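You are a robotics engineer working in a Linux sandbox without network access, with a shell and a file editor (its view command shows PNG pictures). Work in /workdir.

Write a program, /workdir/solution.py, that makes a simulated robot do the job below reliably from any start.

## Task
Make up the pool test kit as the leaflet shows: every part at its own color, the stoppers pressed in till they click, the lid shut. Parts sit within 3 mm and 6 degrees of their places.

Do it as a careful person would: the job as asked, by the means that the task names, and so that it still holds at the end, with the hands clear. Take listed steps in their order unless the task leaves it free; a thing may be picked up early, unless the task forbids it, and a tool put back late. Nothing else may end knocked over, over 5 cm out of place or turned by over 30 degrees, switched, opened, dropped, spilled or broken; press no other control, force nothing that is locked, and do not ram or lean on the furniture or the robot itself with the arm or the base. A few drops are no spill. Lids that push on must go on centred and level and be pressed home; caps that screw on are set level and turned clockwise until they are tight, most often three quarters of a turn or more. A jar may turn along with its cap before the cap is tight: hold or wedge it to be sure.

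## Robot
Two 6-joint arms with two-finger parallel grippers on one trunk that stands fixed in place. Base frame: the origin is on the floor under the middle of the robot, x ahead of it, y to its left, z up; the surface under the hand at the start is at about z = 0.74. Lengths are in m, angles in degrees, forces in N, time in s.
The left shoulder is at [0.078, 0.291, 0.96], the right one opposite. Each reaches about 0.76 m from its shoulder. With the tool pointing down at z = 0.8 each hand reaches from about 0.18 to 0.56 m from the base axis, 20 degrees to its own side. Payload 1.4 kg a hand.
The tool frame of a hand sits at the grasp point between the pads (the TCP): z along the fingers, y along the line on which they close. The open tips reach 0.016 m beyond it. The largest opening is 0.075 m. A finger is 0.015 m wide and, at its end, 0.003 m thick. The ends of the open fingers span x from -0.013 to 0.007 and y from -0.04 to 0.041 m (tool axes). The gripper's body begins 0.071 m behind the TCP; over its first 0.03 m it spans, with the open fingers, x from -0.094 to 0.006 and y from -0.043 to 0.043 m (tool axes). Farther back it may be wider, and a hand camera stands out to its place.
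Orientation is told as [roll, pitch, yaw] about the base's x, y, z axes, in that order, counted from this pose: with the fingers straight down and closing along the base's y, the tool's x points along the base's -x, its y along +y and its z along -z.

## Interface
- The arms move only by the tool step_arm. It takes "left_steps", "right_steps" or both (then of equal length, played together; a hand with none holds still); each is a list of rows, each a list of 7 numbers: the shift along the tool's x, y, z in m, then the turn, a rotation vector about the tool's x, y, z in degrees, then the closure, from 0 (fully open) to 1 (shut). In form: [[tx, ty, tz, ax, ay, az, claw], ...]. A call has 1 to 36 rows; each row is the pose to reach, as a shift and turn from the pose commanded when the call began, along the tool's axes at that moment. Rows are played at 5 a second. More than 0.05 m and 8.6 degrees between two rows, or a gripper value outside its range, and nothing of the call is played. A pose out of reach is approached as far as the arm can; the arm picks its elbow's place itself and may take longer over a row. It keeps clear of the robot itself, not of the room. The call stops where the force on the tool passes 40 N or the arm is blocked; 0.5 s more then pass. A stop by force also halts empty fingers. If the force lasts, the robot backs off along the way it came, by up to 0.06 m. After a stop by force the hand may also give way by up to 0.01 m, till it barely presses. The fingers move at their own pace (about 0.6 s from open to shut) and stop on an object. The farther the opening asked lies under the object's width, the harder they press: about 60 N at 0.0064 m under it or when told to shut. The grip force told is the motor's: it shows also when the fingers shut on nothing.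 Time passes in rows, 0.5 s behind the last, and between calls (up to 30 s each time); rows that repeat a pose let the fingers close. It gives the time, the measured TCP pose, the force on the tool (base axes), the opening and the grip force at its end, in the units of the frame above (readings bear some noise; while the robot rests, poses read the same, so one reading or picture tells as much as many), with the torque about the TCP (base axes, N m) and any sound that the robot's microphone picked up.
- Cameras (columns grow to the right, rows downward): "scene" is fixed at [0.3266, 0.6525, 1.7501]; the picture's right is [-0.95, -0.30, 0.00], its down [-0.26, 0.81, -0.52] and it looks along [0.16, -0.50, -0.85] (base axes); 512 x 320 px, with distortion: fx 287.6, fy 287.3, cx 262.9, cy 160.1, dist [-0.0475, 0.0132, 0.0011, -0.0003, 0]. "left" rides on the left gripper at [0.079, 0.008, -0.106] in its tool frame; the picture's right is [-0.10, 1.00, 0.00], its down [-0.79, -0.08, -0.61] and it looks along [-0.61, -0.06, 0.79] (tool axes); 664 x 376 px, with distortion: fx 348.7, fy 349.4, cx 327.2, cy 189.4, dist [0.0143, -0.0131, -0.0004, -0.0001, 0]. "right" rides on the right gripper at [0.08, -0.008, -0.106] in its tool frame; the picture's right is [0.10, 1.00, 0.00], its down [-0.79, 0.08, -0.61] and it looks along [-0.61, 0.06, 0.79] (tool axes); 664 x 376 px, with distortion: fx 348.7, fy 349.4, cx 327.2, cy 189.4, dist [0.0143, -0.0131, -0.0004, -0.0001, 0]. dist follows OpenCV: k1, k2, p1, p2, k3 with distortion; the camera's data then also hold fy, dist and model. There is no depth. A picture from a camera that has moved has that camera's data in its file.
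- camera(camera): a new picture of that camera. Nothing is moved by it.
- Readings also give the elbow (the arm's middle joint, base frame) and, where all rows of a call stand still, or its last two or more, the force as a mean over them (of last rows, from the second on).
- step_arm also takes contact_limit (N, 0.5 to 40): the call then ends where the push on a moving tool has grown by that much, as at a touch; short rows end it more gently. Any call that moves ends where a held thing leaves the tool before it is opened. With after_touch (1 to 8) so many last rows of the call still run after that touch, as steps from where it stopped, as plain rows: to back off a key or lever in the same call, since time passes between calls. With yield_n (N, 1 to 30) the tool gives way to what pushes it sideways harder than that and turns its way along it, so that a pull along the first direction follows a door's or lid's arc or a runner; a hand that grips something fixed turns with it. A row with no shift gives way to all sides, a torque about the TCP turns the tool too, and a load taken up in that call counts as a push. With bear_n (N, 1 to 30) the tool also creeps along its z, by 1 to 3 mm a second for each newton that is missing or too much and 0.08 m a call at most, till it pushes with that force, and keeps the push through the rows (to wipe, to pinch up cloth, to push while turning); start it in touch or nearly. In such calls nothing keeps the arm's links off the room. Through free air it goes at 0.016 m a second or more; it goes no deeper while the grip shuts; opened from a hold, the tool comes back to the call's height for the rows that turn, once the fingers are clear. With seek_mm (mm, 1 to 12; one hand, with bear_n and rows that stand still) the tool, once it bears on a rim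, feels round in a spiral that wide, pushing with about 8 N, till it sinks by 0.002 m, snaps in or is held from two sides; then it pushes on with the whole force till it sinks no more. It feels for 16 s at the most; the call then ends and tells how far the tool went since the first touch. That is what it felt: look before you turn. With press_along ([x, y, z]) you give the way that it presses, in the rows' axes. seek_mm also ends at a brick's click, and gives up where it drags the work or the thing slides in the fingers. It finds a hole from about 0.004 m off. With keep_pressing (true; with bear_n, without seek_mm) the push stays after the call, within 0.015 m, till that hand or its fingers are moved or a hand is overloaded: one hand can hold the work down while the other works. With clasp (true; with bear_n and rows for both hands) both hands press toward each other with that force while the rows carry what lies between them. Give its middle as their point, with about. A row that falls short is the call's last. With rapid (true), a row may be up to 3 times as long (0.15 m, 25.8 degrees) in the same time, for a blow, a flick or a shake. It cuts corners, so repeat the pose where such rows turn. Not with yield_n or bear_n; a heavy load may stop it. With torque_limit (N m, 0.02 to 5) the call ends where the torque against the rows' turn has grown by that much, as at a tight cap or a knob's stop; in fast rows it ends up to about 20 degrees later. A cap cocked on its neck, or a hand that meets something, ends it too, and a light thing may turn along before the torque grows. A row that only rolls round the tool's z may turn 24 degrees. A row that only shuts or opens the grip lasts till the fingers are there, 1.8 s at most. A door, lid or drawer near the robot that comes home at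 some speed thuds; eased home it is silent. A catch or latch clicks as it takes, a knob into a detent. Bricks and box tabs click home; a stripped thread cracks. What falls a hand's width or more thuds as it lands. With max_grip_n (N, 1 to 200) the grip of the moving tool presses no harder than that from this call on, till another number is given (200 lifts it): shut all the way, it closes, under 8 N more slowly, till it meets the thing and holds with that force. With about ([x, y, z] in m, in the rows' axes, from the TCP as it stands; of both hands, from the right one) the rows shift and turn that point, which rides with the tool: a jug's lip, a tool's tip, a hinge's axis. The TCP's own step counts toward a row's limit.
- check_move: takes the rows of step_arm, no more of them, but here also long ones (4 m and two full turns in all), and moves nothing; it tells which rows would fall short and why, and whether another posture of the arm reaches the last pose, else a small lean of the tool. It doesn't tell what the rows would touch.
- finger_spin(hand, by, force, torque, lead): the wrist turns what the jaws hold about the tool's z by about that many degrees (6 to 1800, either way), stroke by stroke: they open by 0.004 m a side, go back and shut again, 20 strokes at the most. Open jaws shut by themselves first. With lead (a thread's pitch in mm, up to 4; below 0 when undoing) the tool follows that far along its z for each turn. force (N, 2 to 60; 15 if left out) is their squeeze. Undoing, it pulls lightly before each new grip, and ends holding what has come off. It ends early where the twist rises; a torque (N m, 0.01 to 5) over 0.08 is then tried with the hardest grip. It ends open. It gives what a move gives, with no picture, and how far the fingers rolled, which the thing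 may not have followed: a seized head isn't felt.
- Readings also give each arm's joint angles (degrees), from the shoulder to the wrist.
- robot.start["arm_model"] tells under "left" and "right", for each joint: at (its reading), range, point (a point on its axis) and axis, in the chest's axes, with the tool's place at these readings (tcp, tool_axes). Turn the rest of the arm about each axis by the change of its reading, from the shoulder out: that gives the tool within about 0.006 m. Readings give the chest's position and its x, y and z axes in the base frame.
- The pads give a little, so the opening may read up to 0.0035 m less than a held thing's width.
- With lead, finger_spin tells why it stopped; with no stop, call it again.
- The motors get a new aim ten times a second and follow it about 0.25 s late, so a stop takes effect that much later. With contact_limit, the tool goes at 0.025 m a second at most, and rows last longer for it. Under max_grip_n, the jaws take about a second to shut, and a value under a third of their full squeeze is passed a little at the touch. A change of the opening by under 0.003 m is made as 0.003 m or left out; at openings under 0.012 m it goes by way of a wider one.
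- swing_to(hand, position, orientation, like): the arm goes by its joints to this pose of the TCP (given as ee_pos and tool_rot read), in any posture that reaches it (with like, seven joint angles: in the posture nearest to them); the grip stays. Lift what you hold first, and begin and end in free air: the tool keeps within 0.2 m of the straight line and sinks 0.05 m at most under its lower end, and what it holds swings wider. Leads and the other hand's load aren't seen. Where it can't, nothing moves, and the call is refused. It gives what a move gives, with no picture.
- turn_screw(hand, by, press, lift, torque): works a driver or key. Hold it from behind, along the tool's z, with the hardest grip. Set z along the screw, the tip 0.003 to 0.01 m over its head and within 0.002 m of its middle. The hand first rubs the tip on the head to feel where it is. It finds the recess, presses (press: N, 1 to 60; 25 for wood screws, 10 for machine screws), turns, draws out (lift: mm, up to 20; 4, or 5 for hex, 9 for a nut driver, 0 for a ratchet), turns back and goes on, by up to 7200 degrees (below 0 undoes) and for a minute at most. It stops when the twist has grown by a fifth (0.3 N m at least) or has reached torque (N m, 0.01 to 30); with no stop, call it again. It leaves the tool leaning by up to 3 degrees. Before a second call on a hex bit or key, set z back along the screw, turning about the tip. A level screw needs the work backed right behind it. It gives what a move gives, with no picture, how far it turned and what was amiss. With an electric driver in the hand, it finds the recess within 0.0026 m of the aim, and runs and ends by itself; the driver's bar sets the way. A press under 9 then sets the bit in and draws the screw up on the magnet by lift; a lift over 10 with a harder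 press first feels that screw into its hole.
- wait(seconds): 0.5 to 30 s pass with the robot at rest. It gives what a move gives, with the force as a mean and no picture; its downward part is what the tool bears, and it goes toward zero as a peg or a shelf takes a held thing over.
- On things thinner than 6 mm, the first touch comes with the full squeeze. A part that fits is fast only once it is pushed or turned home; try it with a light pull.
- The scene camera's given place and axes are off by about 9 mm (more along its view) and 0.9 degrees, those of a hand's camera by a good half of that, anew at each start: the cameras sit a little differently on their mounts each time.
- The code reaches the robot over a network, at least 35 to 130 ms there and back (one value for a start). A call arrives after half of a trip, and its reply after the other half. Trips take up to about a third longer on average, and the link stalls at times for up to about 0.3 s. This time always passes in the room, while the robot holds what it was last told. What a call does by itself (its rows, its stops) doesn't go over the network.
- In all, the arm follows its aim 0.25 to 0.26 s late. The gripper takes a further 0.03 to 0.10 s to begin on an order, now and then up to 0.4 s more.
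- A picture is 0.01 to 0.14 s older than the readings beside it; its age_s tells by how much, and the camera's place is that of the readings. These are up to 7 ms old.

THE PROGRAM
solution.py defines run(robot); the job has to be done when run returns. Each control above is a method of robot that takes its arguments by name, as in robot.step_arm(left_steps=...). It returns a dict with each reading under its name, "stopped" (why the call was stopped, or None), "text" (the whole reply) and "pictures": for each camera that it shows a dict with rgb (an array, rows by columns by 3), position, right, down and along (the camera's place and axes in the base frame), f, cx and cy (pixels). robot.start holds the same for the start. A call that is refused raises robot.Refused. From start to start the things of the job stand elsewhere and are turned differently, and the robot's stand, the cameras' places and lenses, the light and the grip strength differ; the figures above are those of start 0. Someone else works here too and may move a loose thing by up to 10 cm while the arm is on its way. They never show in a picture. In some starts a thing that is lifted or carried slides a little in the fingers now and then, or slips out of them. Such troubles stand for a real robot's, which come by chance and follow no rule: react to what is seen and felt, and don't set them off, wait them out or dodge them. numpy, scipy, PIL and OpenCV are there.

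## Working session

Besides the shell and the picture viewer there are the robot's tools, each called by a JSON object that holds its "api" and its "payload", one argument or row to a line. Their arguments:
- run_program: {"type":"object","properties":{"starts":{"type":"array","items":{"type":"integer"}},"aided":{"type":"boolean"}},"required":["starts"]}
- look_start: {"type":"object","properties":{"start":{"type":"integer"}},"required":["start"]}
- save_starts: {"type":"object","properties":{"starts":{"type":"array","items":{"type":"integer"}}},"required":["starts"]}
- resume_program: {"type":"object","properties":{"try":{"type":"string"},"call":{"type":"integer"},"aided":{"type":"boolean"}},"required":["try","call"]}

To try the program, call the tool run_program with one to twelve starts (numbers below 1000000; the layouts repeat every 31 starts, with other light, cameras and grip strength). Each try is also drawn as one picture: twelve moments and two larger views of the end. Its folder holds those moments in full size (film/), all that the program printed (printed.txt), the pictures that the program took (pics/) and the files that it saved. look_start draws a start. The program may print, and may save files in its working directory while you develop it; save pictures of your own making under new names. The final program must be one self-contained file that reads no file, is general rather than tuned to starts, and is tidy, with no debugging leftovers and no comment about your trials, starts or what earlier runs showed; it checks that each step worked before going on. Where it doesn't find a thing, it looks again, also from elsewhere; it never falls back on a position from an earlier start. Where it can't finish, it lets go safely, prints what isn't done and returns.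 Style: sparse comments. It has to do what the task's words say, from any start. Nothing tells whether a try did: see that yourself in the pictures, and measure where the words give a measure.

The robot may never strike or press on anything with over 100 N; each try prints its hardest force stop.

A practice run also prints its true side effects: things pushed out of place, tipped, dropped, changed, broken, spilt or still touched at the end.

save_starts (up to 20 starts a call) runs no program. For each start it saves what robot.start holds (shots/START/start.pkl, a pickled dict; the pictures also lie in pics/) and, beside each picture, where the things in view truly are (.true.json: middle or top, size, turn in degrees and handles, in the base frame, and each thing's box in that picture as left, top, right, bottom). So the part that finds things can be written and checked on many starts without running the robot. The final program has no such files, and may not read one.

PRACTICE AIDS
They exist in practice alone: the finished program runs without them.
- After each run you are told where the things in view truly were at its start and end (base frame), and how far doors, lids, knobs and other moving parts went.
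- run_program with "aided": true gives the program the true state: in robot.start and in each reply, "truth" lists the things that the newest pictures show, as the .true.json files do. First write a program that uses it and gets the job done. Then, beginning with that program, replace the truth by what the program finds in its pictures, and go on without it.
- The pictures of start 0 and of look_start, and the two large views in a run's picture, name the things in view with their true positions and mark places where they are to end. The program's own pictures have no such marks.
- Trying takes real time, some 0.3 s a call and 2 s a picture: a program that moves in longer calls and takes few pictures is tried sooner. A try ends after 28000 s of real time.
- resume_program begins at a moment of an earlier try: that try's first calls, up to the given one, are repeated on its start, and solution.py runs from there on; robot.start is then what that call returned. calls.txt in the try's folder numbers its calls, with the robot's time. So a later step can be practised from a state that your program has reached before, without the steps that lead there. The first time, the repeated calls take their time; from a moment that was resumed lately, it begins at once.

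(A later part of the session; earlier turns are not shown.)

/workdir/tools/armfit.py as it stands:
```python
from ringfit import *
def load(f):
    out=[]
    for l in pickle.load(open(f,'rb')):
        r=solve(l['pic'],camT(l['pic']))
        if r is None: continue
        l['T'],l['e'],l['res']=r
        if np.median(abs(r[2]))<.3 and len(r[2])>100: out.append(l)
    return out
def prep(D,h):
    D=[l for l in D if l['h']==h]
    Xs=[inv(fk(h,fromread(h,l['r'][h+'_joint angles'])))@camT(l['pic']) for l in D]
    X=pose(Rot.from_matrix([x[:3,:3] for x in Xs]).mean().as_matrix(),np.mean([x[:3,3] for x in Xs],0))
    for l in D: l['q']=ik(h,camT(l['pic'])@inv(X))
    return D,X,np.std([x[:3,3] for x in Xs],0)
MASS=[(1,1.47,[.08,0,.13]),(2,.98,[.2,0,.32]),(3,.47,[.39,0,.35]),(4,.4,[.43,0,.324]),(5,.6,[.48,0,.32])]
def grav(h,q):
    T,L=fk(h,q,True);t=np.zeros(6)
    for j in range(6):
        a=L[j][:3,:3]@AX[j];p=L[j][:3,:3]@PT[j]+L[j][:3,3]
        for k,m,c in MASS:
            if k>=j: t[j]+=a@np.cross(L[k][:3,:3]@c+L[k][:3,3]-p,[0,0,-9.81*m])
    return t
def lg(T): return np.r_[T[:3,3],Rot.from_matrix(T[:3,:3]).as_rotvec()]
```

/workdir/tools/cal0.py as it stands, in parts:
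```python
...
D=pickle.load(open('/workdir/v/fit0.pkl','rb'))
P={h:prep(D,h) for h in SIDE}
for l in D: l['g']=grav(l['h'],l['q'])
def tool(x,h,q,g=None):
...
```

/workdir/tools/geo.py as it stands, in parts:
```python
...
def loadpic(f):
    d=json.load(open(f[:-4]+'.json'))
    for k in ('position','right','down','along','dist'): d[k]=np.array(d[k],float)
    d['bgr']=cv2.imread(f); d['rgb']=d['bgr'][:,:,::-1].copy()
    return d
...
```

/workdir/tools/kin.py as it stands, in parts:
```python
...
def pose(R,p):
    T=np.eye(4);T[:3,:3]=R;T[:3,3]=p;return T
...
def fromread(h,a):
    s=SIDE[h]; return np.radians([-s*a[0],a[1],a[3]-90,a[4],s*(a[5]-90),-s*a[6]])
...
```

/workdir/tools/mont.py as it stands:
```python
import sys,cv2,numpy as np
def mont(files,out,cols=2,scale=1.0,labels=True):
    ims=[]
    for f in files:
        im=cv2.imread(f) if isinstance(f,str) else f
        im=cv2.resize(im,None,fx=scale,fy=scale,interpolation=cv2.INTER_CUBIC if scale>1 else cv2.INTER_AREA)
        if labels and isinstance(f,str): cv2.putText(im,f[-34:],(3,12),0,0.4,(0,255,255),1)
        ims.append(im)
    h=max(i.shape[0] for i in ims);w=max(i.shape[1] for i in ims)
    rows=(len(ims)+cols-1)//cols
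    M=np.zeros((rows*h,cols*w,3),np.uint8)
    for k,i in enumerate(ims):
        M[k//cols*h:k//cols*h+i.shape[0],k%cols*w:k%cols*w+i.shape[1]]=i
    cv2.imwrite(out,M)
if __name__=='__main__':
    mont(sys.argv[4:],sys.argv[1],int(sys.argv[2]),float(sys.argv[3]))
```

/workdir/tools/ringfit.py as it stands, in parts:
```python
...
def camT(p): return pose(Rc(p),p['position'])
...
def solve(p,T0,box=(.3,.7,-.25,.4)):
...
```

View /workdir/v/a.png

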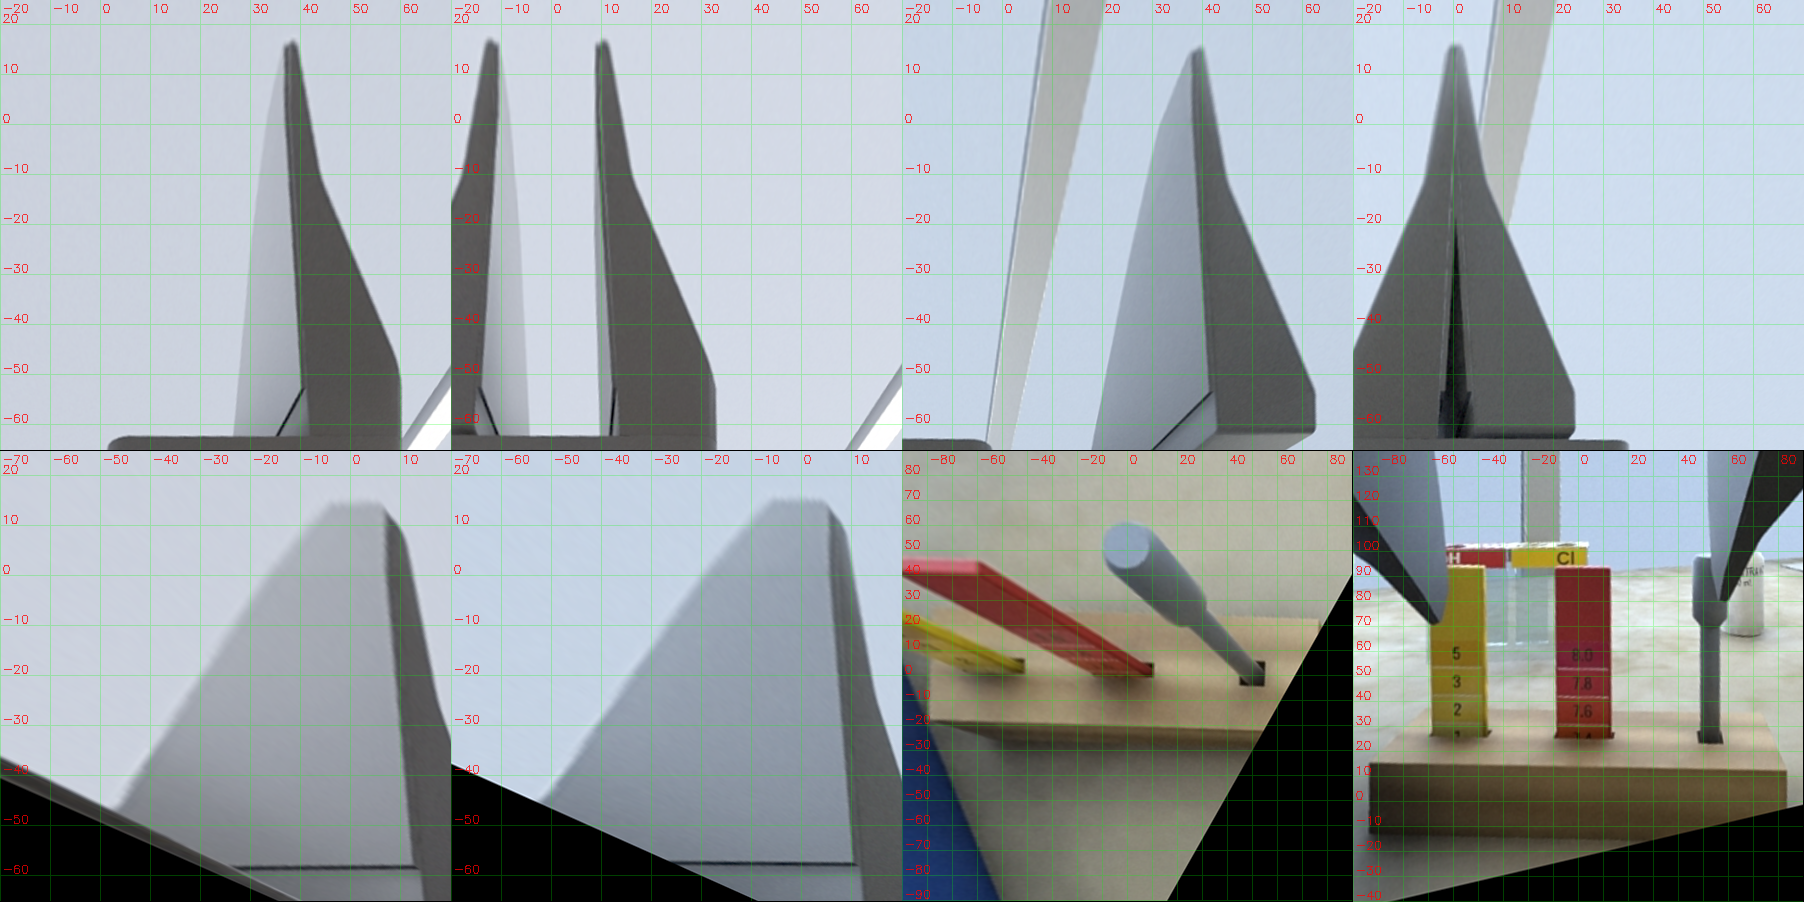

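```bash
cd /workdir
cd tools; python3 - <<'E'
from t5 import *
for h in SIDE:
    Xs=[inv(pose(rpy(*l['r'][h+'_tool_rot']),l['r'][h+'_ee_pos']))@camT(l['pic']) for l in D if l['h']==h]
    print(np.mean([X[:3,3] for X in Xs],0),np.std([X[:3,3] for X in Xs],0)*1e3,np.degrees(np.std([lg(X@inv(Xs[0]))[3:] for X in Xs],0)),np.mean([X[:3,:3] for X in Xs],0).T.ravel())
    print(' fk-ee',np.mean([fk(h,fromread(h,l['r'][h+'_joint angles']))[:3,3]-l['r'][h+'_ee_pos'] for l in D if l['h']==h],0)*1e3,np.std([fk(h,fromread(h,l['r'][h+'_joint angles']))[:3,3]-l['r'][h+'_ee_pos'] for l in D if l['h']==h],0)*1e3)
p=loadpic('/workdir/shots/0/pics/000_scene.png')
for z in (.87,.9): print(onz(p,np.array([[1115,225],[1283,255],[1260,880],[1005,825]])/3,z)[:,:2].ravel())
for h in SIDE:
    d=pickle.load(open('/workdir/shots/0/start.pkl','rb'));print((inv(pose(rpy(*d[h+'_tool_rot']),d[h+'_ee_pos']))@camT(d['pictures'][h]))[:3,3])
print(np.array([[*pickle.load(open(f'/workdir/shots/{s}/start.pkl','rb'))[h+'_ee_pos']] for s in range(20) for h in SIDE]).reshape(20,6).round(2).T)
E
```

```text
[ 0.079   0.007  -0.1061] [0.551  0.3009 0.2872] [0.0286 0.0386 0.0271] [-0.099   0.9951  0.0013 -0.7867 -0.0775 -0.6125 -0.6094 -0.0616  0.7905]
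 fk-ee [-0.0515 -0.0765 -0.0173] [0.1896 0.2157 0.2233]
[ 0.0783 -0.0079 -0.1062] [0.1977 0.4049 0.183 ] [0.0306 0.0346 0.0254] [ 0.096   0.9954  0.0012 -0.7874  0.0767 -0.6116 -0.6089  0.0578  0.7911]
 fk-ee [ 0.0332  0.0241 -0.0211] [0.2307 0.2491 0.2778]
[ 0.1605 -0.4357 -0.0831 -0.4504 -0.0704  0.4258  0.1716  0.4469]
[ 0.1661 -0.3986 -0.0692 -0.4128 -0.0568  0.4335  0.1769  0.4539]
[ 0.0792  0.0067 -0.1062]
[ 0.0783 -0.0072 -0.1066]
[[ 0.29  0.27  0.3   0.3   0.32  0.31  0.25  0.27  0.28  0.27  0.28  0.29  0.28  0.27  0.28  0.28  0.28  0.28  0.31  0.25]
 [ 0.17  0.06  0.15  0.15  0.11  0.12  0.47  0.05  0.43  0.06  0.43  0.42  0.44  0.02  0.44  0.44  0.43  0.43  0.25  0.48]
 [ 0.99  0.96  1.01  1.03  0.96  0.96  1.01  0.96  0.96  0.96  0.96  0.96  0.99  0.99  1.    0.96  0.96  0.98  1.02  0.96]
 [ 0.28  0.22  0.27  0.31  0.25  0.24  0.27  0.32  0.35  0.34  0.32  0.31  0.24  0.33  0.34  0.24  0.34  0.32  0.3   0.27]
 [-0.44 -0.51 -0.46 -0.13 -0.48 -0.49 -0.45 -0.23 -0.23 -0.2  -0.23 -0.25 -0.49 -0.21 -0.2  -0.48 -0.21 -0.22 -0.4  -0.45]
 [ 0.99  0.96  0.99  0.96  0.96  1.01  0.99  0.96  0.99  0.96  0.96  0.96  0.99  0.96  0.96  0.96  0.99  0.96  0.96  1.01]]
```

```bash
cd /workdir/tools; sed -e "s/^for l in D: l\['g'\]/for l in D: h=l['h'];l['q']=(ik(h,pose(rpy(*l['r'][h+'_tool_rot']),l['r'][h+'_ee_pos']))+fromread(h,l['r'][h+'_joint angles']))\/2\nfor l in D: l['g']/" -e "s#np.save.*##" cal0.py > t9.py; python3 t9.py | head -1;  sed -e "s/^for l in D: l\['g'\]/for l in D: h=l['h'];l['q']=ik(h,pose(rpy(*l['r'][h+'_tool_rot']),l['r'][h+'_ee_pos']))\nfor l in D: l['g']/" -e "s#np.save.*##" cal0.py > t9.py; python3 t9.py | head -1; sed -e "s/^for l in D: l\['g'\]/for l in D: h=l['h'];l['q']=fromread(h,l['r'][h+'_joint angles'])\nfor l in D: l['g']/" -e "s#np.save.*##"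 cal0.py > t9.py; python3 t9.py | head -1
python3 - <<'E'
from t5 import *
for l in D[:12]:
    h=l['h'];X=inv(pose(rpy(*l['r'][h+'_tool_rot']),l['r'][h+'_ee_pos']))@camT(l['pic']);print((X[:3,3]*1e3).round(1),l['r']['time_s'],l['r']['chest position'],l['pic']['age_s'])
E
```

```text
116.32191642198043 310 [-0.0008  0.0002 -0.0161 -0.0005] [-0.0086 -1.0254  0.0341  0.1333  0.3494  1.178 ]
120.24890125581229 310 [-0.0008  0.0004 -0.0158 -0.0004] [ 0.0002 -1.0394  0.0326  0.0722  0.3669  1.1105]
147.77720297587908 310 [-0.0009 -0.     -0.0164 -0.0006] [-0.0172 -1.0115  0.0357  0.1949  0.333   1.2474]
[  78.8    7.4 -105.8] 2.2 [-0.0, -0.0001, 0.96] 0.139
[  78.4    7.3 -105.3] 4.3 [-0.0, -0.0001, 0.96] 0.137
[  78.5    7.5 -106.1] 6.3 [-0.0, -0.0001, 0.96] 0.131
[  78.5    7.  -106.1] 8.3 [-0.0, -0.0001, 0.96] 0.141
[  78.7    6.9 -105.9] 10.6 [-0.0, -0.0001, 0.96] 0.119
[  78.5    6.7 -106.2] 12.8 [-0.0, -0.0001, 0.96] 0.137
[  78.6    6.8 -106.2] 14.9 [-0.0, -0.0001, 0.96] 0.114
[  79.2    6.7 -106.2] 17.2 [-0.0, -0.0001, 0.96] 0.112
[  79.6    6.9 -106.4] 19.4 [-0.0, -0.0001, 0.96] 0.136
[  79.6    6.8 -106.5] 22.3 [-0.0, -0.0001, 0.96] 0.138
[  79.9    6.9 -106. ] 24.8 [-0.0, -0.0001, 0.96] 0.13
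[  80.3    6.8 -106.6] 27.0 [-0.0, -0.0001, 0.96] 0.141
```

```bash
cd /workdir
mkdir -p src dev; cat > src/a_base.py <<'E'
"""Makes up the pool test kit in the leaflet's order and shuts its lid.

Both arms first calibrate themselves on the case's colour rings. Each part is then found
with the hand cameras, measured in the fingers, felt into its place and checked there.
Lengths are in metres unless marked mm; the world frame is level, with the table at TABLE.
"""
import itertools

import cv2
import numpy as np
from scipy.optimize import least_squares
from scipy.spatial.transform import Rotation

MM = 0.001
TABLE = 0.74
UP = np.array([0.0, 0.0, 1.0])
rad = np.radians


class Trouble(Exception):
    """A step did not work out."""


# ---------------------------------------------------------------- poses

def pose(rotation=np.eye(3), position=(0, 0, 0)):
    matrix = np.eye(4)
    matrix[:3, :3] = rotation
    matrix[:3, 3] = position
    return matrix


def turn(vector):
    return cv2.Rodrigues(np.array(vector, float))[0]


def step(six):
    return pose(turn(six[3:]), six[:3])


def six_of(matrix):
    return np.r_[matrix[:3, 3], Rotation.from_matrix(matrix[:3, :3]).as_rotvec()]


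def shift(x=0.0, y=0.0, z=0.0):
    return pose(position=(x, y, z))


def standing(x, y, yaw=0.0, z=TABLE):
    return pose(turn([0, 0, yaw]), (x, y, z))


def inv(matrix):
    return np.linalg.inv(matrix)


def apply(matrix, points):
    return points @ np.swapaxes(matrix[..., :3, :3], -1, -2) + (
        matrix[:3, 3] if matrix.ndim == 2 else matrix[..., None, :3, 3])


def unit(vectors):
    return vectors / (np.linalg.norm(vectors, axis=-1, keepdims=True) + 1e-12)


def yaw_of(matrix):
    return np.arctan2(matrix[1, 0], matrix[0, 0])


def lean_of(matrix):
    return np.arccos(np.clip(matrix[2, 2], -1, 1))


def tool_axes(yaw, tilt, roll=0.0):
    """Fingers pointing down, then tilted forward, with the camera behind them."""
    return turn([0, 0, yaw]) @ turn([0, -tilt, 0]) @ turn([roll, 0, 0]) @ np.diag([-1.0, 1, -1])


# ---------------------------------------------------------------- arm kinematics

UPPER_ARM, FOREARM, FOREARM_RISE, WRIST, HAND, HAND_OFFSET = 0.264, 0.245, 0.06, 0.074, 0.1663, 0.044
JOINT_LOW = rad([-140, -88, -88, -88, -88, -118])
JOINT_HIGH = rad([140, 118, 85, 88, 88, 118])


def shoulder(side):
    return np.array([0.06, 0.3 * side, 0.96])


def forward(side, joints):
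    """Tool poses, and the places of the shoulder, elbow and the two wrist joints."""
    q = np.asarray(joints)[..., None]
    s, c = np.sin(q[..., 0, :]), np.cos(q[..., 0, :])
    out, across = np.concatenate([c, s, 0 * c], -1), np.concatenate([-s, c, 0 * c], -1)
    a2 = q[..., 1, :]
    a3 = a2 + q[..., 2, :]
    a4 = a3 + q[..., 3, :]

    def ahead(angle):
        return np.cos(angle) * out - np.sin(angle) * UP

    def above(angle):
        return np.sin(angle) * out + np.cos(angle) * UP

    root = shoulder(side) + 0.02 * out
    elbow = root + UPPER_ARM * above(a2)
    bend = elbow + FOREARM * ahead(a3) + FOREARM_RISE * above(a3)
    wrist = bend + WRIST * ahead(a4)
    s5, c5, s6, c6 = np.sin(q[..., 4, :]), np.cos(q[..., 4, :]), np.sin(q[..., 5, :]), np.cos(q[..., 5, :])
    z = c5 * ahead(a4) + s5 * across
    level = c5 * across - s5 * ahead(a4)
    x, y = s6 * level - c6 * above(a4), c6 * level + s6 * above(a4)
    tool = np.zeros(q.shape[:-2] + (4, 4))
    tool[..., :3, :] = np.stack([x, y, z, wrist + HAND * z + HAND_OFFSET * x], -1)
    tool[..., 3, 3] = 1
    return tool, np.stack([root, elbow, bend, wrist], -2)


def inverse(side, tool):
    """Joint angles for tool poses; NaN where there are none."""
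    x, y, z = tool[..., :3, 0], tool[..., :3, 1], tool[..., :3, 2]
    w = tool[..., :3, 3] - HAND * z - HAND_OFFSET * x - shoulder(side)
    q1 = np.arctan2(w[..., 1], w[..., 0])
    s, c = np.sin(q1), np.cos(q1)
    pitch = np.arctan2(-z[..., 2], z[..., 0] * c + z[..., 1] * s)
    q5 = np.arcsin(np.clip(z[..., 1] * c - z[..., 0] * s, -1, 1))
    r = np.hypot(w[..., 0], w[..., 1]) - 0.02 - WRIST * np.cos(pitch)
    v = w[..., 2] + WRIST * np.sin(pitch)
    span = np.hypot(r, v)
    cosine = (UPPER_ARM ** 2 + span ** 2 - FOREARM ** 2 - FOREARM_RISE ** 2) / (2 * UPPER_ARM * span)
    q2 = np.arctan2(r, v) - np.arccos(np.where(abs(cosine) < 0.995, cosine, np.nan))
    a3 = np.arctan2(UPPER_ARM * np.cos(q2) - v, r - UPPER_ARM * np.sin(q2)) + np.arctan2(FOREARM_RISE, FOREARM)
    above = np.stack([np.sin(pitch) * c, np.sin(pitch) * s, np.cos(pitch)], -1)
    q6 = np.arctan2((y * above).sum(-1), -(x * above).sum(-1))
    return np.stack([q1, q2, a3 - q2, pitch - a3, q5, q6], -1)


def joint_margin(joints):
    return np.nan_to_num(np.minimum(joints - JOINT_LOW, JOINT_HIGH - joints), nan=-1.0).min(-1)


def gravity_torques(side, joints):
    tool, places = forward(side, joints)
    root, elbow, bend, wrist = np.moveaxis(places, -2, 0)
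    centres = [(1.47, (root + elbow) / 2), (0.98, (elbow + bend) / 2), (0.47, wrist),
               (1.0, wrist + 0.06 * tool[..., :3, 2])]
    across = np.cross(UP, unit(root - shoulder(side)))
    axes = [across, across, across, np.cross(unit(wrist - bend), across)]
    torques = np.zeros(np.shape(joints))
    for k, (axis, place) in enumerate(zip(axes, (root, elbow, bend, wrist))):
        moment = sum(mass * (centre - place) for mass, centre in centres[k:])
        torques[..., k + 1] = (np.cross(moment, -9.81 * UP) * axis).sum(-1)
    return torques


# ---------------------------------------------------------------- the hand's shape

# Cuts through a finger, in mm: height along the tool's z, far edge in x, thickness.
FINGER = np.array([[15.5, -6, 2.5], [0, -19, 5], [-11, -27, 7], [-30, -40, 15], [-48, -56, 23],
                   [-55, -94, 24], [-62, -94, 24]]) * MM
FINGER_FRONT = 5.5 * MM
WIDEST = 0.075


def finger_cut(z):
    return np.interp(-z, -FINGER[:, 0], FINGER[:, 1]), np.interp(-z, -FINGER[:, 0], FINGER[:, 2])


def hand_pieces(gap):
    """The fingers and their rails as convex point sets in the tool frame."""
    pieces = []
    for sign in (1, -1):
        cuts = [[(x, sign * (gap / 2 + y), z) for x in (far, FINGER_FRONT) for y in (0, thick)]
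                for z, far, thick in FINGER]
        pieces += [np.array(a + b) for a, b in zip(cuts[:-2], cuts[1:])]
    half = max(0.05, gap / 2 + 0.025)
    return pieces + [np.array(list(itertools.product((-0.094, 0.007), (-half, half), (-0.061, -0.085))))]


def hand_spheres(gap):
    """The whole hand as rows of x, y, z and radius in the tool frame."""
    spheres = []
    for z in np.array([15, 9, 2, -6, -14, -23, -33, -44, -55]) * MM:
        far, thick = finger_cut(z)
        radius = thick / 2
        count = int((FINGER_FRONT - far) / max(1.4 * radius, 0.005)) + 1
        for x in np.linspace(far + radius, FINGER_FRONT - radius, count):
            spheres += [(x, sign * (gap / 2 + radius), z, radius) for sign in (1, -1)]
    half = max(0.046, gap / 2 + 0.025) - 0.012
    spheres += [(x, y, -0.073, 0.013) for x in np.linspace(-0.083, -0.005, 5) for y in np.linspace(-half, half, 6)]
    spheres += [(-HAND_OFFSET, 0, z, 0.031) for z in (-0.1, -0.125, -0.15)]
    spheres += [(x, 0, -0.113, 0.007) for x in np.linspace(0, 0.065, 6)]
    return np.array(spheres + [(-0.084, 0, -0.095, 0.018), (0.086, 0, -0.114, 0.02)])


E
cat > src/b_vision.py <<'E'
# ---------------------------------------------------------------- pictures

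def sample(image, pixels):
    flat = np.clip(np.nan_to_num(pixels.reshape(1, -1, 2)), -9, 9999).astype(np.float32)
    parts = [cv2.remap(image, flat[:, i:i + 30000], None, cv2.INTER_LINEAR, borderMode=cv2.BORDER_REPLICATE)[0]
             for i in range(0, flat.shape[1], 30000)]
    return np.concatenate(parts or [np.zeros(0)]).reshape(pixels.shape[:-1] + image.shape[2:])


def log_colour(rgb):
    return np.log(np.asarray(rgb, np.float32) + 12)


class Picture:
    """A hand camera's picture; `camera` is its best known pose in the world."""

    def __init__(self, data, arm):
        self.rgb = np.asarray(data['rgb'], np.float32)
        self.log = log_colour(self.rgb)
        self.focal = np.array([data['f'], data.get('fy', data['f'])])
        self.centre = np.array([data['cx'], data['cy']])
        self.dist = np.array(data.get('dist', np.zeros(5)), float)
        self.size = np.array(self.rgb.shape[1::-1])
        self.arm, self.joints, self.gap = arm, arm.joints, arm.gap
        self.maps = {}
        self.locate()

    def locate(self):
        self.camera = self.arm.tool(self.joints) @ self.arm.lens
        self.hand = np.zeros(self.rgb.shape[:2], np.uint8)
        self.paint(self.hand, hand_pieces(self.gap), self.tool, 4)

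    @property
    def tool(self):
        return self.camera @ inv(self.arm.lens)

    @property
    def eye(self):
        return self.camera[:3, 3]

    def project(self, points, camera=None):
        camera = self.camera if camera is None else camera
        local = (points - camera[:3, 3]) @ camera[:3, :3]
        flat = local[..., :2] / np.maximum(local[..., 2:], 0.005)
        r2 = np.minimum((flat ** 2).sum(-1, keepdims=True), 1.6)
        pixels = flat * (1 + self.dist[0] * r2 + self.dist[1] * r2 ** 2) * self.focal + self.centre
        return np.where(local[..., 2:] > 0, pixels, -999.0)

    def on_plane(self, pixels, height):
        flat = (np.asarray(pixels, float) - self.centre) / self.focal
        r2 = (flat ** 2).sum(-1, keepdims=True)
        flat = flat / (1 + self.dist[0] * r2 + self.dist[1] * r2 ** 2)
        rays = np.concatenate([flat, np.ones_like(r2)], -1) @ self.camera[:3, :3].T
        return self.eye + rays * (height - self.eye[2]) / np.minimum(rays[..., 2:], -1e-3)

    def paint(self, mask, pieces, frame, grow):
        for piece in pieces:
            points = apply(frame, piece)
            points = points[(points - self.eye) @ self.camera[:3, 2] > 0.01]
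            if len(points) > 2:
                hull = cv2.convexHull(self.project(points).round().astype(np.int32))
                cv2.fillConvexPoly(mask, hull, 255)
                if grow:
                    cv2.polylines(mask, [hull], True, 255, 2 * grow)

    def shows(self, pixels, hidden=None):
        inside = ((pixels > 2) & (pixels < self.size - 3)).all(-1)
        return inside & (sample(self.hand if hidden is None else hidden, pixels) < 1)


class Outline:
    """Points on a thing's edges, each with the edge's direction, the way out across it, and its kind."""

    def __init__(self):
        self.rows = []

    def add(self, points, along, outward, kind):
        points = np.atleast_2d(points)
        columns = [np.broadcast_to(np.asarray(c, float), (len(points), 3)) for c in (points, along, outward, kind)]
        self.rows.append(np.stack(columns, 1))

    def line(self, start, end, outward, kind, spacing=0.004):
        start, end = np.array(start, float), np.array(end, float)
        count = max(2, int(np.linalg.norm(end - start) / spacing))
        self.add(start + (np.arange(count)[:, None] + 0.5) / count * (end - start), unit(end - start), outward, kind)

    def circle(self, centre, radius, kind, count=28):
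        angles = np.linspace(0, 2 * np.pi, count, endpoint=False)
        out = np.c_[np.cos(angles), np.sin(angles), 0 * angles]
        self.add(np.array(centre) + radius * out, np.cross(UP, out), out, kind)

    def array(self):
        return np.concatenate(self.rows) if self.rows else np.zeros((0, 4, 3))


def find_edges(picture, frame, outline, reach, hidden, judge):
    """Searches across each edge point; `judge` rates the colour steps met on the way."""
    points = apply(frame, outline[:, 0])
    pixels = picture.project(points)
    along = picture.project(points + 1e-4 * outline[:, 1] @ frame[:3, :3].T) - pixels
    out = picture.project(points + 1e-3 * outline[:, 2] @ frame[:3, :3].T) - pixels
    normals = unit(along[:, ::-1] * [-1, 1])
    breadth = (normals * out).sum(1)
    normals *= np.sign(breadth)[:, None]
    usable = picture.shows(pixels, hidden) & (abs(breadth) > 0.25)
    outline, pixels, normals = outline[usable], pixels[usable], normals[usable]
    if not usable.any():
        return outline, pixels, normals, 0
    offsets = np.arange(-reach - 3, reach + 3.01, 0.25)
    track = pixels[:, None] + normals[:, None] * offsets[:, None]
    logs, colours = sample(picture.log, track), sample(picture.rgb, track)
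    centres = np.arange(12, len(offsets) - 12)
    rating = judge(logs, centres, outline[:, 3])
    best = (rating * np.exp(-0.5 * (offsets[centres] / reach) ** 2)).argmax(1)
    rows = np.arange(len(best))[:, None]
    at = centres[best][:, None]
    window = at + np.arange(-5, 6)
    contrast = unit(colours[rows, at + 4] - colours[rows, at - 4])
    slope = ((colours[rows, window + 2] - colours[rows, window - 2]) * contrast).sum(2)
    slope = np.maximum(slope - 0.5 * slope.max(1, keepdims=True), 0) + 1e-6
    found = (slope * offsets[window]).sum(1) / slope.sum(1)
    good = rating[rows[:, 0], best] > 0.2
    return outline[good], (pixels + normals * found[:, None])[good], normals[good], usable.sum()


def known_step(logs, centres, steps):
    """Rates steps against the change of log colour that each edge should show."""
    axis = steps - 0.6 * steps.mean(1, keepdims=True)
    axis = axis / (axis * steps).sum(1, keepdims=True)
    level = (logs * axis[:, None]).sum(2)
    return np.minimum(level[:, centres + 3] - level[:, centres - 3], 1.5)


class Fit:
    """A thing's pose from its edges, held near a prior pose by `spread` (six sigmas or a covariance)."""

    def __init__(self, picture, prior, spread, outline_at, judge, hidden=None, reaches=(5, 3, 2, 1.5), start=None):
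        spread = np.asarray(spread, float)
        weight = np.diag(spread ** -2) if spread.ndim == 1 else inv(spread)
        self.pose = prior if start is None else start
        for reach in reaches:
            edges, pixels, normals, self.tried = find_edges(
                picture, self.pose, outline_at(self.pose), reach, hidden, judge)
            scale = max(0.45, reach / 3)

            def misses(frame):
                return ((picture.project(apply(frame, edges[:, 0])) - pixels) * normals).sum(1)

            for _ in range(4):
                miss = misses(self.pose)
                slopes = np.stack([(misses(self.pose @ step(d)) - miss) / 1e-5 for d in np.eye(6) * 1e-5], 1)
                trust = 1 / (1 + (miss / scale) ** 2) / (2 * scale) ** 2
                self.information = slopes.T @ (slopes * trust[:, None])
                drift = six_of(inv(prior) @ self.pose)
                self.pose = self.pose @ step(-np.linalg.solve(
                    self.information + weight, slopes.T @ (trust * miss) + weight @ drift))
        self.edges, self.pixels, self.miss = edges, pixels, misses(self.pose)
        self.hits = int((abs(self.miss) < 0.9).sum())
        self.share = self.hits / max(self.tried, 1)
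        self.covariance = inv(self.information + weight)


E
cat > src/c_case.py <<'E'
# ---------------------------------------------------------------- the case
# Its frame lies on the table under its middle, x toward the hinge.

PLATE, FLOOR, RIM, POCKET_TOP = 0.029, 0.004, 0.0455, 0.023
CASE_HALF = np.array([0.0825, 0.145])
POCKET = np.array([-0.053, 0.0])
HINGE = np.array([0.085, 0.0, 0.046])
LID_LENGTH, LID_DEPTH, LID_OPEN = 0.167, 0.068, rad(110)
PLATE_RGB, CASE_RGB = (212, 217, 230), (45, 70, 140)
# Each well's x, y and its ring's outer radius in mm, and the ring's colour beside PLATE_RGB.
WELLS = {
    'grey': (0, -116, 10.3, (146, 153, 167)), 'teal': (0, -66, 18.65, (82, 161, 173)),
    'purple': (2, -20, 19.35, (132, 98, 187)), 'blue': (2, 26, 19.35, (84, 125, 219)),
    'green': (2, 72, 19.35, (92, 175, 126)), 'pink': (2, 118, 19.35, (245, 160, 202)),
    'white': (51, -116, 24.35, (235, 235, 240)), 'brown': (51, -66, 24.35, (135, 105, 98)),
    'yellow': (54, -20, 19.35, (240, 210, 100)), 'black': (54, 26, 19.35, (80, 80, 88)),
    'orange': (54, 72, 19.35, (235, 147, 103)), 'red': (54, 118, 19.35, (205, 92, 100))}


def well_centre(name, z=PLATE):
    return np.array([WELLS[name][0] * MM, WELLS[name][1] * MM, z])


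def make_case_outline():
    outline = Outline()
    for name, (_, _, radius, rgb) in WELLS.items():
        if name != 'white':
            outline.circle(well_centre(name), radius * MM, log_colour(PLATE_RGB) - log_colour(rgb))
    return outline.array()


CASE_OUTLINE = make_case_outline()


def over_rim(eye, points):
    """Which points in the case can be seen through its opening (all in the case's frame)."""
    share = np.maximum(RIM - points[:, 2], 0) / np.maximum(eye[2] - points[:, 2], 1e-3)
    crossing = points[:, :2] + (eye[:2] - points[:, :2]) * share[:, None]
    return (share == 0) | (abs(crossing) < CASE_HALF - 0.005).all(1)


def fit_case(picture, prior, spread, hidden=None, reaches=(5, 3, 2, 1.5), start=None):
    def outline_at(frame):
        return CASE_OUTLINE[over_rim(apply(inv(frame), picture.eye), CASE_OUTLINE[:, 0])]
    return Fit(picture, prior, spread, outline_at, known_step, hidden, reaches, start)


def annulus(inner, outer, cell):
    size = int(outer / cell) + 2
    radius = np.hypot(*np.mgrid[-size:size + 1, -size:size + 1]) * cell
    kernel = np.clip((radius - inner) / cell + 0.5, 0, 1) * np.clip((outer - radius) / cell + 0.5, 0, 1)
    return (kernel / kernel.sum()).astype(np.float32)


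def ring_candidates(picture, cell=0.002):
    """Places on the plate's plane that look like a coloured ring: well, place (complex) and score."""
    xs, ys = np.arange(0.15, 0.8, cell), np.arange(-0.4, 0.5, cell)
    pixels = picture.project(np.stack(np.broadcast_arrays(xs[:, None], ys[None], TABLE + PLATE), -1))
    seen = ((pixels > 0) & (pixels < picture.size)).all(-1)
    flat = sample(picture.log, pixels) * seen[..., None]
    scores = dict.fromkeys(('teal', 'purple', 'blue', 'green', 'pink', 'yellow', 'orange', 'red'), 0)
    for scale in (0.88, 1, 1.13):
        hole, ring, around = (cv2.filter2D(flat, -1, annulus(a * scale * MM, b * scale * MM, cell))
                              for a, b in ((-9, 11), (14.5, 18), (20.5, 24)))
        tint = ring - around - (ring - around).mean(2, keepdims=True)
        dark = np.clip((around - hole).mean(2) / 0.7, 0, 1) * seen
        strength = (tint ** 2).sum(2)
        for name in scores:
            wanted = log_colour(WELLS[name][3]) - log_colour(PLATE_RGB)
            wanted -= wanted.mean()
            match = tint @ unit(wanted)
            match = (match - np.sqrt(np.maximum(strength - match ** 2, 0))) / np.linalg.norm(wanted)
            scores[name] = np.maximum(scores[name], np.minimum(match, 1) * dark).astype(np.float32)
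    found = []
    for name, score in scores.items():
        for _ in range(4):
            i, j = np.unravel_index(score.argmax(), score.shape)
            if score[i, j] > 0.15:
                found.append((name, xs[i] + 1j * ys[j], score[i, j]))
            cv2.circle(score, (int(j), int(i)), 11, 0, -1)
    return found


def find_case(picture, hidden=None):
    """Looks for the case anywhere in the picture; gives a Fit or None."""
    found = ring_candidates(picture)
    if len(found) < 4:
        return None
    wells = np.array([well_centre(name) for name, _, _ in found])
    model = wells @ [1, 1j, 0]
    seen, score = np.array([f[1] for f in found]), np.array([f[2] for f in found])
    best, chosen = 0, np.zeros(0)
    for a, b in itertools.combinations(range(len(found)), 2):
        factor = (seen[a] - seen[b]) / (model[a] - model[b] or 1e-9)
        if 0.75 < abs(factor) < 1.3 and abs(np.angle(factor)) < 1.2:
            miss = abs(seen[a] + factor * (model - model[a]) - seen)
            total = (score * (1 - miss / 0.018))[miss < 0.009].sum()
            if total > best:
                best, chosen = total, miss < 0.009
    if chosen.sum() < 4:
        return None
    factor, origin = np.polyfit(model[chosen], seen[chosen], 1)
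    guess = standing(origin.real, origin.imag, np.angle(factor))
    pixels = picture.project(np.c_[seen.real, seen.imag, 0 * score + TABLE + PLATE][chosen])
    spread = np.r_[[0.03] * 3, [0.08] * 3]
    change = least_squares(lambda v: np.r_[
        (picture.project(apply(guess @ step(v), wells[chosen])) - pixels).ravel(), v / spread], np.zeros(6)).x
    fit = fit_case(picture, guess @ step(change), spread, hidden)
    return fit if fit.hits > 70 and fit.share > 0.55 else None


E
cat > src/f_arm.py <<'E'
# ---------------------------------------------------------------- the arms

# The error model's terms and how large they may be: the stand's height and lean and the joints' sag,
# shared by both arms; then for each arm its joints' zeros, its camera's mount and its own mount.
SAG = rad([0.03, 0.08, 0.37, 1.15])
SHARED_SPREAD = np.r_[0.01, rad([1, 1, 0.03, 0.1, 0.15, 0.3])]
ARM_SPREAD = np.r_[[rad(2)] * 6, [0.006] * 3, [rad(0.6)] * 3, [0.001] * 3, [rad(0.1)] * 3]
JOINT_PLAY = rad([0.12, 0.04, 0.04, 0.05, 0.08, 0.08])


class Arm:
    def __init__(self, robot, name):
        self.robot, self.name = robot, name
        self.side = 1 if name == 'left' else -1
        self.read(robot.start)
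        data = robot.start['pictures'][name]
        axes = Rotation.from_matrix(np.c_[data['right'], data['down'], data['along']]).as_matrix()
        self.given_lens = inv(forward(self.side, self.joints)[0]) @ pose(axes, data['position'])
        self.set_errors(np.zeros(len(SHARED_SPREAD)), np.zeros(len(ARM_SPREAD)))
        self.claw = 1 - self.gap / WIDEST
        self.white = np.ones(3)

    def set_errors(self, shared, own):
        chest, mount = shift(z=0.96), shift(*shoulder(self.side))
        self.base = chest @ step([0, 0, *shared[:3], 0]) @ inv(chest) @ mount @ step(own[12:]) @ inv(mount)
        self.sag = np.r_[0, SAG + shared[3:], 0]
        self.zeros = own[:6]
        self.lens = self.given_lens @ step(own[6:12])

    def read(self, reply):
        def value(key):
            return np.array(reply[f'{self.name}_{key}'], float)
        a = value('joint angles')
        told = rad([-self.side * a[0], a[1], a[3] - 90, a[4], self.side * (a[5] - 90), -self.side * a[6]])
        roll, pitch, yaw = rad(value('tool_rot'))
        solved = inverse(self.side, pose(tool_axes(yaw, -pitch, roll), value('ee_pos')))
        self.joints = (told + solved) / 2 if np.all(abs(solved - told) < rad(0.5)) else told
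        self.gap, self.grip, self.force = float(value('finger_gap')), float(value('grip_force')), value('contact_force')
        self.reply = reply

    def true_joints(self, joints):
        return joints + self.zeros + self.sag * gravity_torques(self.side, joints)

    def tool(self, joints=None):
        """Where the tool truly is at these readings."""
        return self.base @ forward(self.side, self.true_joints(self.joints if joints is None else joints))[0]

    def joints_for(self, tool):
        joints = inverse(self.side, inv(self.base) @ tool) - self.zeros
        return joints - self.sag * gravity_torques(self.side, joints)

    def play(self, path, **options):
        """Runs through joint readings, as rows counted from where the arm now is."""
        for first in range(0, len(path), 36):
            origin = inv(forward(self.side, self.joints)[0])
            rows = [six_of(origin @ tool) for tool in forward(self.side, np.array(path[first:first + 36]))[0]]
            rows = [[*map(float, row[:3]), *map(float, np.degrees(row[3:])), float(self.claw)] for row in rows]
            self.read(self.robot.step_arm(**{f'{self.name}_steps': rows}, **options))
            if self.reply['stopped']:
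                break
        return self.reply['stopped']

    def between(self, start, end, stride=0.04, swing=rad(7)):
        """Readings from start to end, the last steps shorter."""
        tools = forward(self.side, np.linspace(start, end, 9))[0]
        steps = [six_of(inv(a) @ b) for a, b in zip(tools, tools[1:])]
        count = 8 * max(max(np.linalg.norm(s[:3]) / stride, np.linalg.norm(s[3:]) / swing) for s in steps)
        if count <= 1:
            return [end]
        weights = np.r_[0.5, np.ones(int(np.ceil(count - 1))), 0.5]
        return list(start + (np.cumsum(weights) / weights.sum())[:, None] * (end - start))

    def follow(self, waypoints, **options):
        path, last = [], self.joints
        for joints in waypoints:
            path += self.between(last, joints) + [joints]
            last = joints
        return self.play(path, **options)

    def set_gap(self, gap, **options):
        self.claw = float(np.clip(1 - gap / WIDEST, 0, 1))
        self.play([self.joints] * 2, **options)

    def look(self):
        return Picture(self.robot.camera(camera=self.name)['pictures'][self.name], self)


def fit_fingers(pictures):
    """The tool's pose as its own camera sees it, with the information on it."""
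    blend = pictures[0]
    kept = blend.rgb, blend.log
    blend.rgb = np.percentile([p.rgb for p in pictures], 75, axis=0).astype(np.float32)
    blend.log = log_colour(blend.rgb)
    outline = Outline()
    for sign in (1, -1):
        corners = [(FINGER_FRONT, sign * (blend.gap / 2 + thick), z) for z, thick in FINGER_SIDE]
        for start, end in zip(corners, corners[1:]):
            outline.line(start, end, (0, sign, 0), (0.7, 0.7, 0.7), 0.001)
        outline.add((FINGER_FRONT, sign * (blend.gap / 2 + 0.001), FINGER_TIP), (0, 1, 0), UP, (0.7, 0.7, 0.7))
    fit = Fit(blend, blend.tool, ARM_SPREAD[6:12], lambda _: outline.array(), known_step,
              np.zeros_like(blend.hand), (30, 15, 7, 3, 2, 1.5))
    blend.rgb, blend.log = kept
    return inv(blend.camera) @ fit.pose, fit


FINGER_SIDE = np.array([[14, 2.6], [0, 5.0], [-11, 7.0], [-44, 21.0]]) * MM
FINGER_TIP = 0.016


def calibrate(arms, sightings, case, fingers):
    """Fits the arms' errors and the case's pose to (picture, camera in the case, information) sightings."""
    spread = np.r_[0.1, 0.1, 1, SHARED_SPREAD, ARM_SPREAD, ARM_SPREAD]
    edge = 3 + len(SHARED_SPREAD)

    def use(x):
        for arm, own in zip(arms, x[edge:].reshape(2, -1)):
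            arm.set_errors(x[3:edge], own)
        return standing(case[0, 3] + x[0], case[1, 3] + x[1], yaw_of(case) + x[2])

    whiten = []
    for picture, camera, information in sightings:
        seen = play_covariance(picture, case) + inv(information)
        whiten.append(inv(np.linalg.cholesky(seen)))

    def misses(x):
        frame, rows = use(x), [x / spread]
        for arm in arms:
            mine = [k for k, sighting in enumerate(sightings) if sighting[0].arm is arm]
            if mine:
                cameras = arm.tool(np.array([sightings[k][0].joints for k in mine])) @ arm.lens
                rows += [whiten[k] @ six_of(inv(frame) @ camera @ inv(sightings[k][1]))
                         for k, camera in zip(mine, cameras)]
            if arm in fingers:
                rows.append(six_of(arm.lens @ fingers[arm])[:3] / 0.0005)
        return np.concatenate(rows)

    result = least_squares(misses, np.zeros(len(spread)), x_scale=spread, loss='soft_l1', f_scale=2.5, max_nfev=25)
    return use(result.x), result


def play_covariance(picture, frame):
    """How the joints' play makes a thing at `frame` seem to move, in the thing's own axes."""
    arm = picture.arm
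    tools = arm.tool(picture.joints + np.r_[np.zeros((1, 6)), np.diag(JOINT_PLAY)])
    moves = np.array([six_of(inv(frame) @ tool @ inv(tools[0]) @ frame) for tool in tools[1:]])
    return moves.T @ moves + np.diag(np.r_[[0.0004] * 3, [rad(0.03)] * 3] ** 2)


E
cat > src/g_survey.py <<'E'
# ---------------------------------------------------------------- getting to know the table

# Views of the plate: the tool's yaw beside the arm's own heading, its tilt and roll in degrees,
# and the camera's distance.
CALIBRATION_VIEWS = [(0, 0, 0, 0.34), (-50, 10, 12, 0.33), (-25, 35, -15, 0.3), (0, 20, 0, 0.27),
                     (25, 35, 15, 0.3), (50, 10, -12, 0.33), (10, 30, 0, 0.42), (-10, 5, 0, 0.28)]


def aimed_tool(arm, target, axes, distance, row=rad(12)):
    """The tool pose from which `target` shows above the fingers."""
    sight = arm.lens[:3, :3] @ [0, -np.sin(row), np.cos(row)]
    return pose(axes, target - axes @ (arm.lens[:3, 3] + distance * sight))


def bearing(arm, point):
    offset = point - shoulder(arm.side)
    return np.arctan2(offset[1], offset[0])


E
cat > build.sh <<'E'
#!/bin/bash
cd /workdir; cat src/*.py $1 > solution.py; python3 -c "import solution" 
E
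chmod +x build.sh
cat > dev/collect.py <<'E'
import pickle, time
def run(robot):
    arms=[Arm(robot,n) for n in ('left','right')]
    log=[]
    def look(arm,tag):
        d=robot.camera(camera=arm.name)['pictures'][arm.name]
        log.append(dict(h=arm.name,tag=tag,r={k:v for k,v in arm.reply.items() if k!='pictures'},pic=d))
        return Picture(d,arm)
    def at(arm,r,head,z,yaw,tilt):
        head=rad(head)*arm.side;p=shoulder(arm.side)+r*np.array([np.cos(head),np.sin(head),0]);p[2]=z
        q=arm.joints_for(pose(tool_axes(head+rad(yaw)*arm.side,rad(tilt)),p))
        if joint_margin(q)<0: print('bad',r,head,z,np.degrees(q))
        return q
    for a in arms:
        a.claw=1;a.follow([at(a,.22,20,1.02,0,5)])
    case=None;pics=[]
    for a in arms:
        for v in ((.22,-35,1.02,0,3),(.22,-5,1.02,0,3),(.22,25,1.02,0,3),(.16,-10,1.0,-70,0),(.2,10,1.0,60,0),(.4,10,1.0,-50,15),(.42,0,.98,0,15),(.22,20,1.02,0,5)):
            a.follow([at(a,*v)]);p=look(a,'survey');pics.append(p)
            if case is None:
                f=find_case(p)
                if f: case=standing(*f.pose[:2,3],yaw_of(f.pose));print('case',case[:2,3],np.degrees(yaw_of(case)),f.hits,f.share)
    sight=[];fingers={}
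    for a in arms:
        tgt=apply(case,np.array([.025,0,PLATE]));mine=[]
        for yaw,tilt,roll,d in CALIBRATION_VIEWS:
            for extra in (0,.03,.06,.1):
                T=aimed_tool(a,tgt,tool_axes(bearing(a,tgt)*.7+rad(yaw),rad(tilt),rad(roll)),d+extra)
                q=a.joints_for(T);S=hand_spheres(0);W=apply(T,S[:,:3]);c=apply(inv(case),W)
                if joint_margin(q)>rad(3) and (W[:,2]-S[:,3]).min()>.87 and c[:,0].max()<.07 and ((W[:,0]>.19)|(W[:,2]>.95)).all(): break
            else:
                print('skip',a.name,yaw,tilt);continue
            st=a.follow([q]);p=look(a,'cal');mine.append(p)
            if st: print('stopped',st)
            f=find_case(p)
            if f: sight.append((p,inv(f.pose)@p.camera,f.information))
            print(a.name,yaw,tilt,extra,f and (f.hits,round(f.share,2)),end='; ')
        a.follow([at(a,.22,20,1.02,0,5)])
        fingers[a],f=fit_fingers(mine+[p for p in pics if p.arm is a]);print('\nfingers',f.hits,f.share)
    t=time.time();case,res=calibrate(arms,sight,case,fingers);print('cost',res.cost,len(res.fun),time.time()-t)
    pickle.dump(dict(log=log,start={k:v for k,v in robot.start.items()}),open('log.pkl','wb'))
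E
./build.sh dev/collect.py
```

```text
(no output)
```

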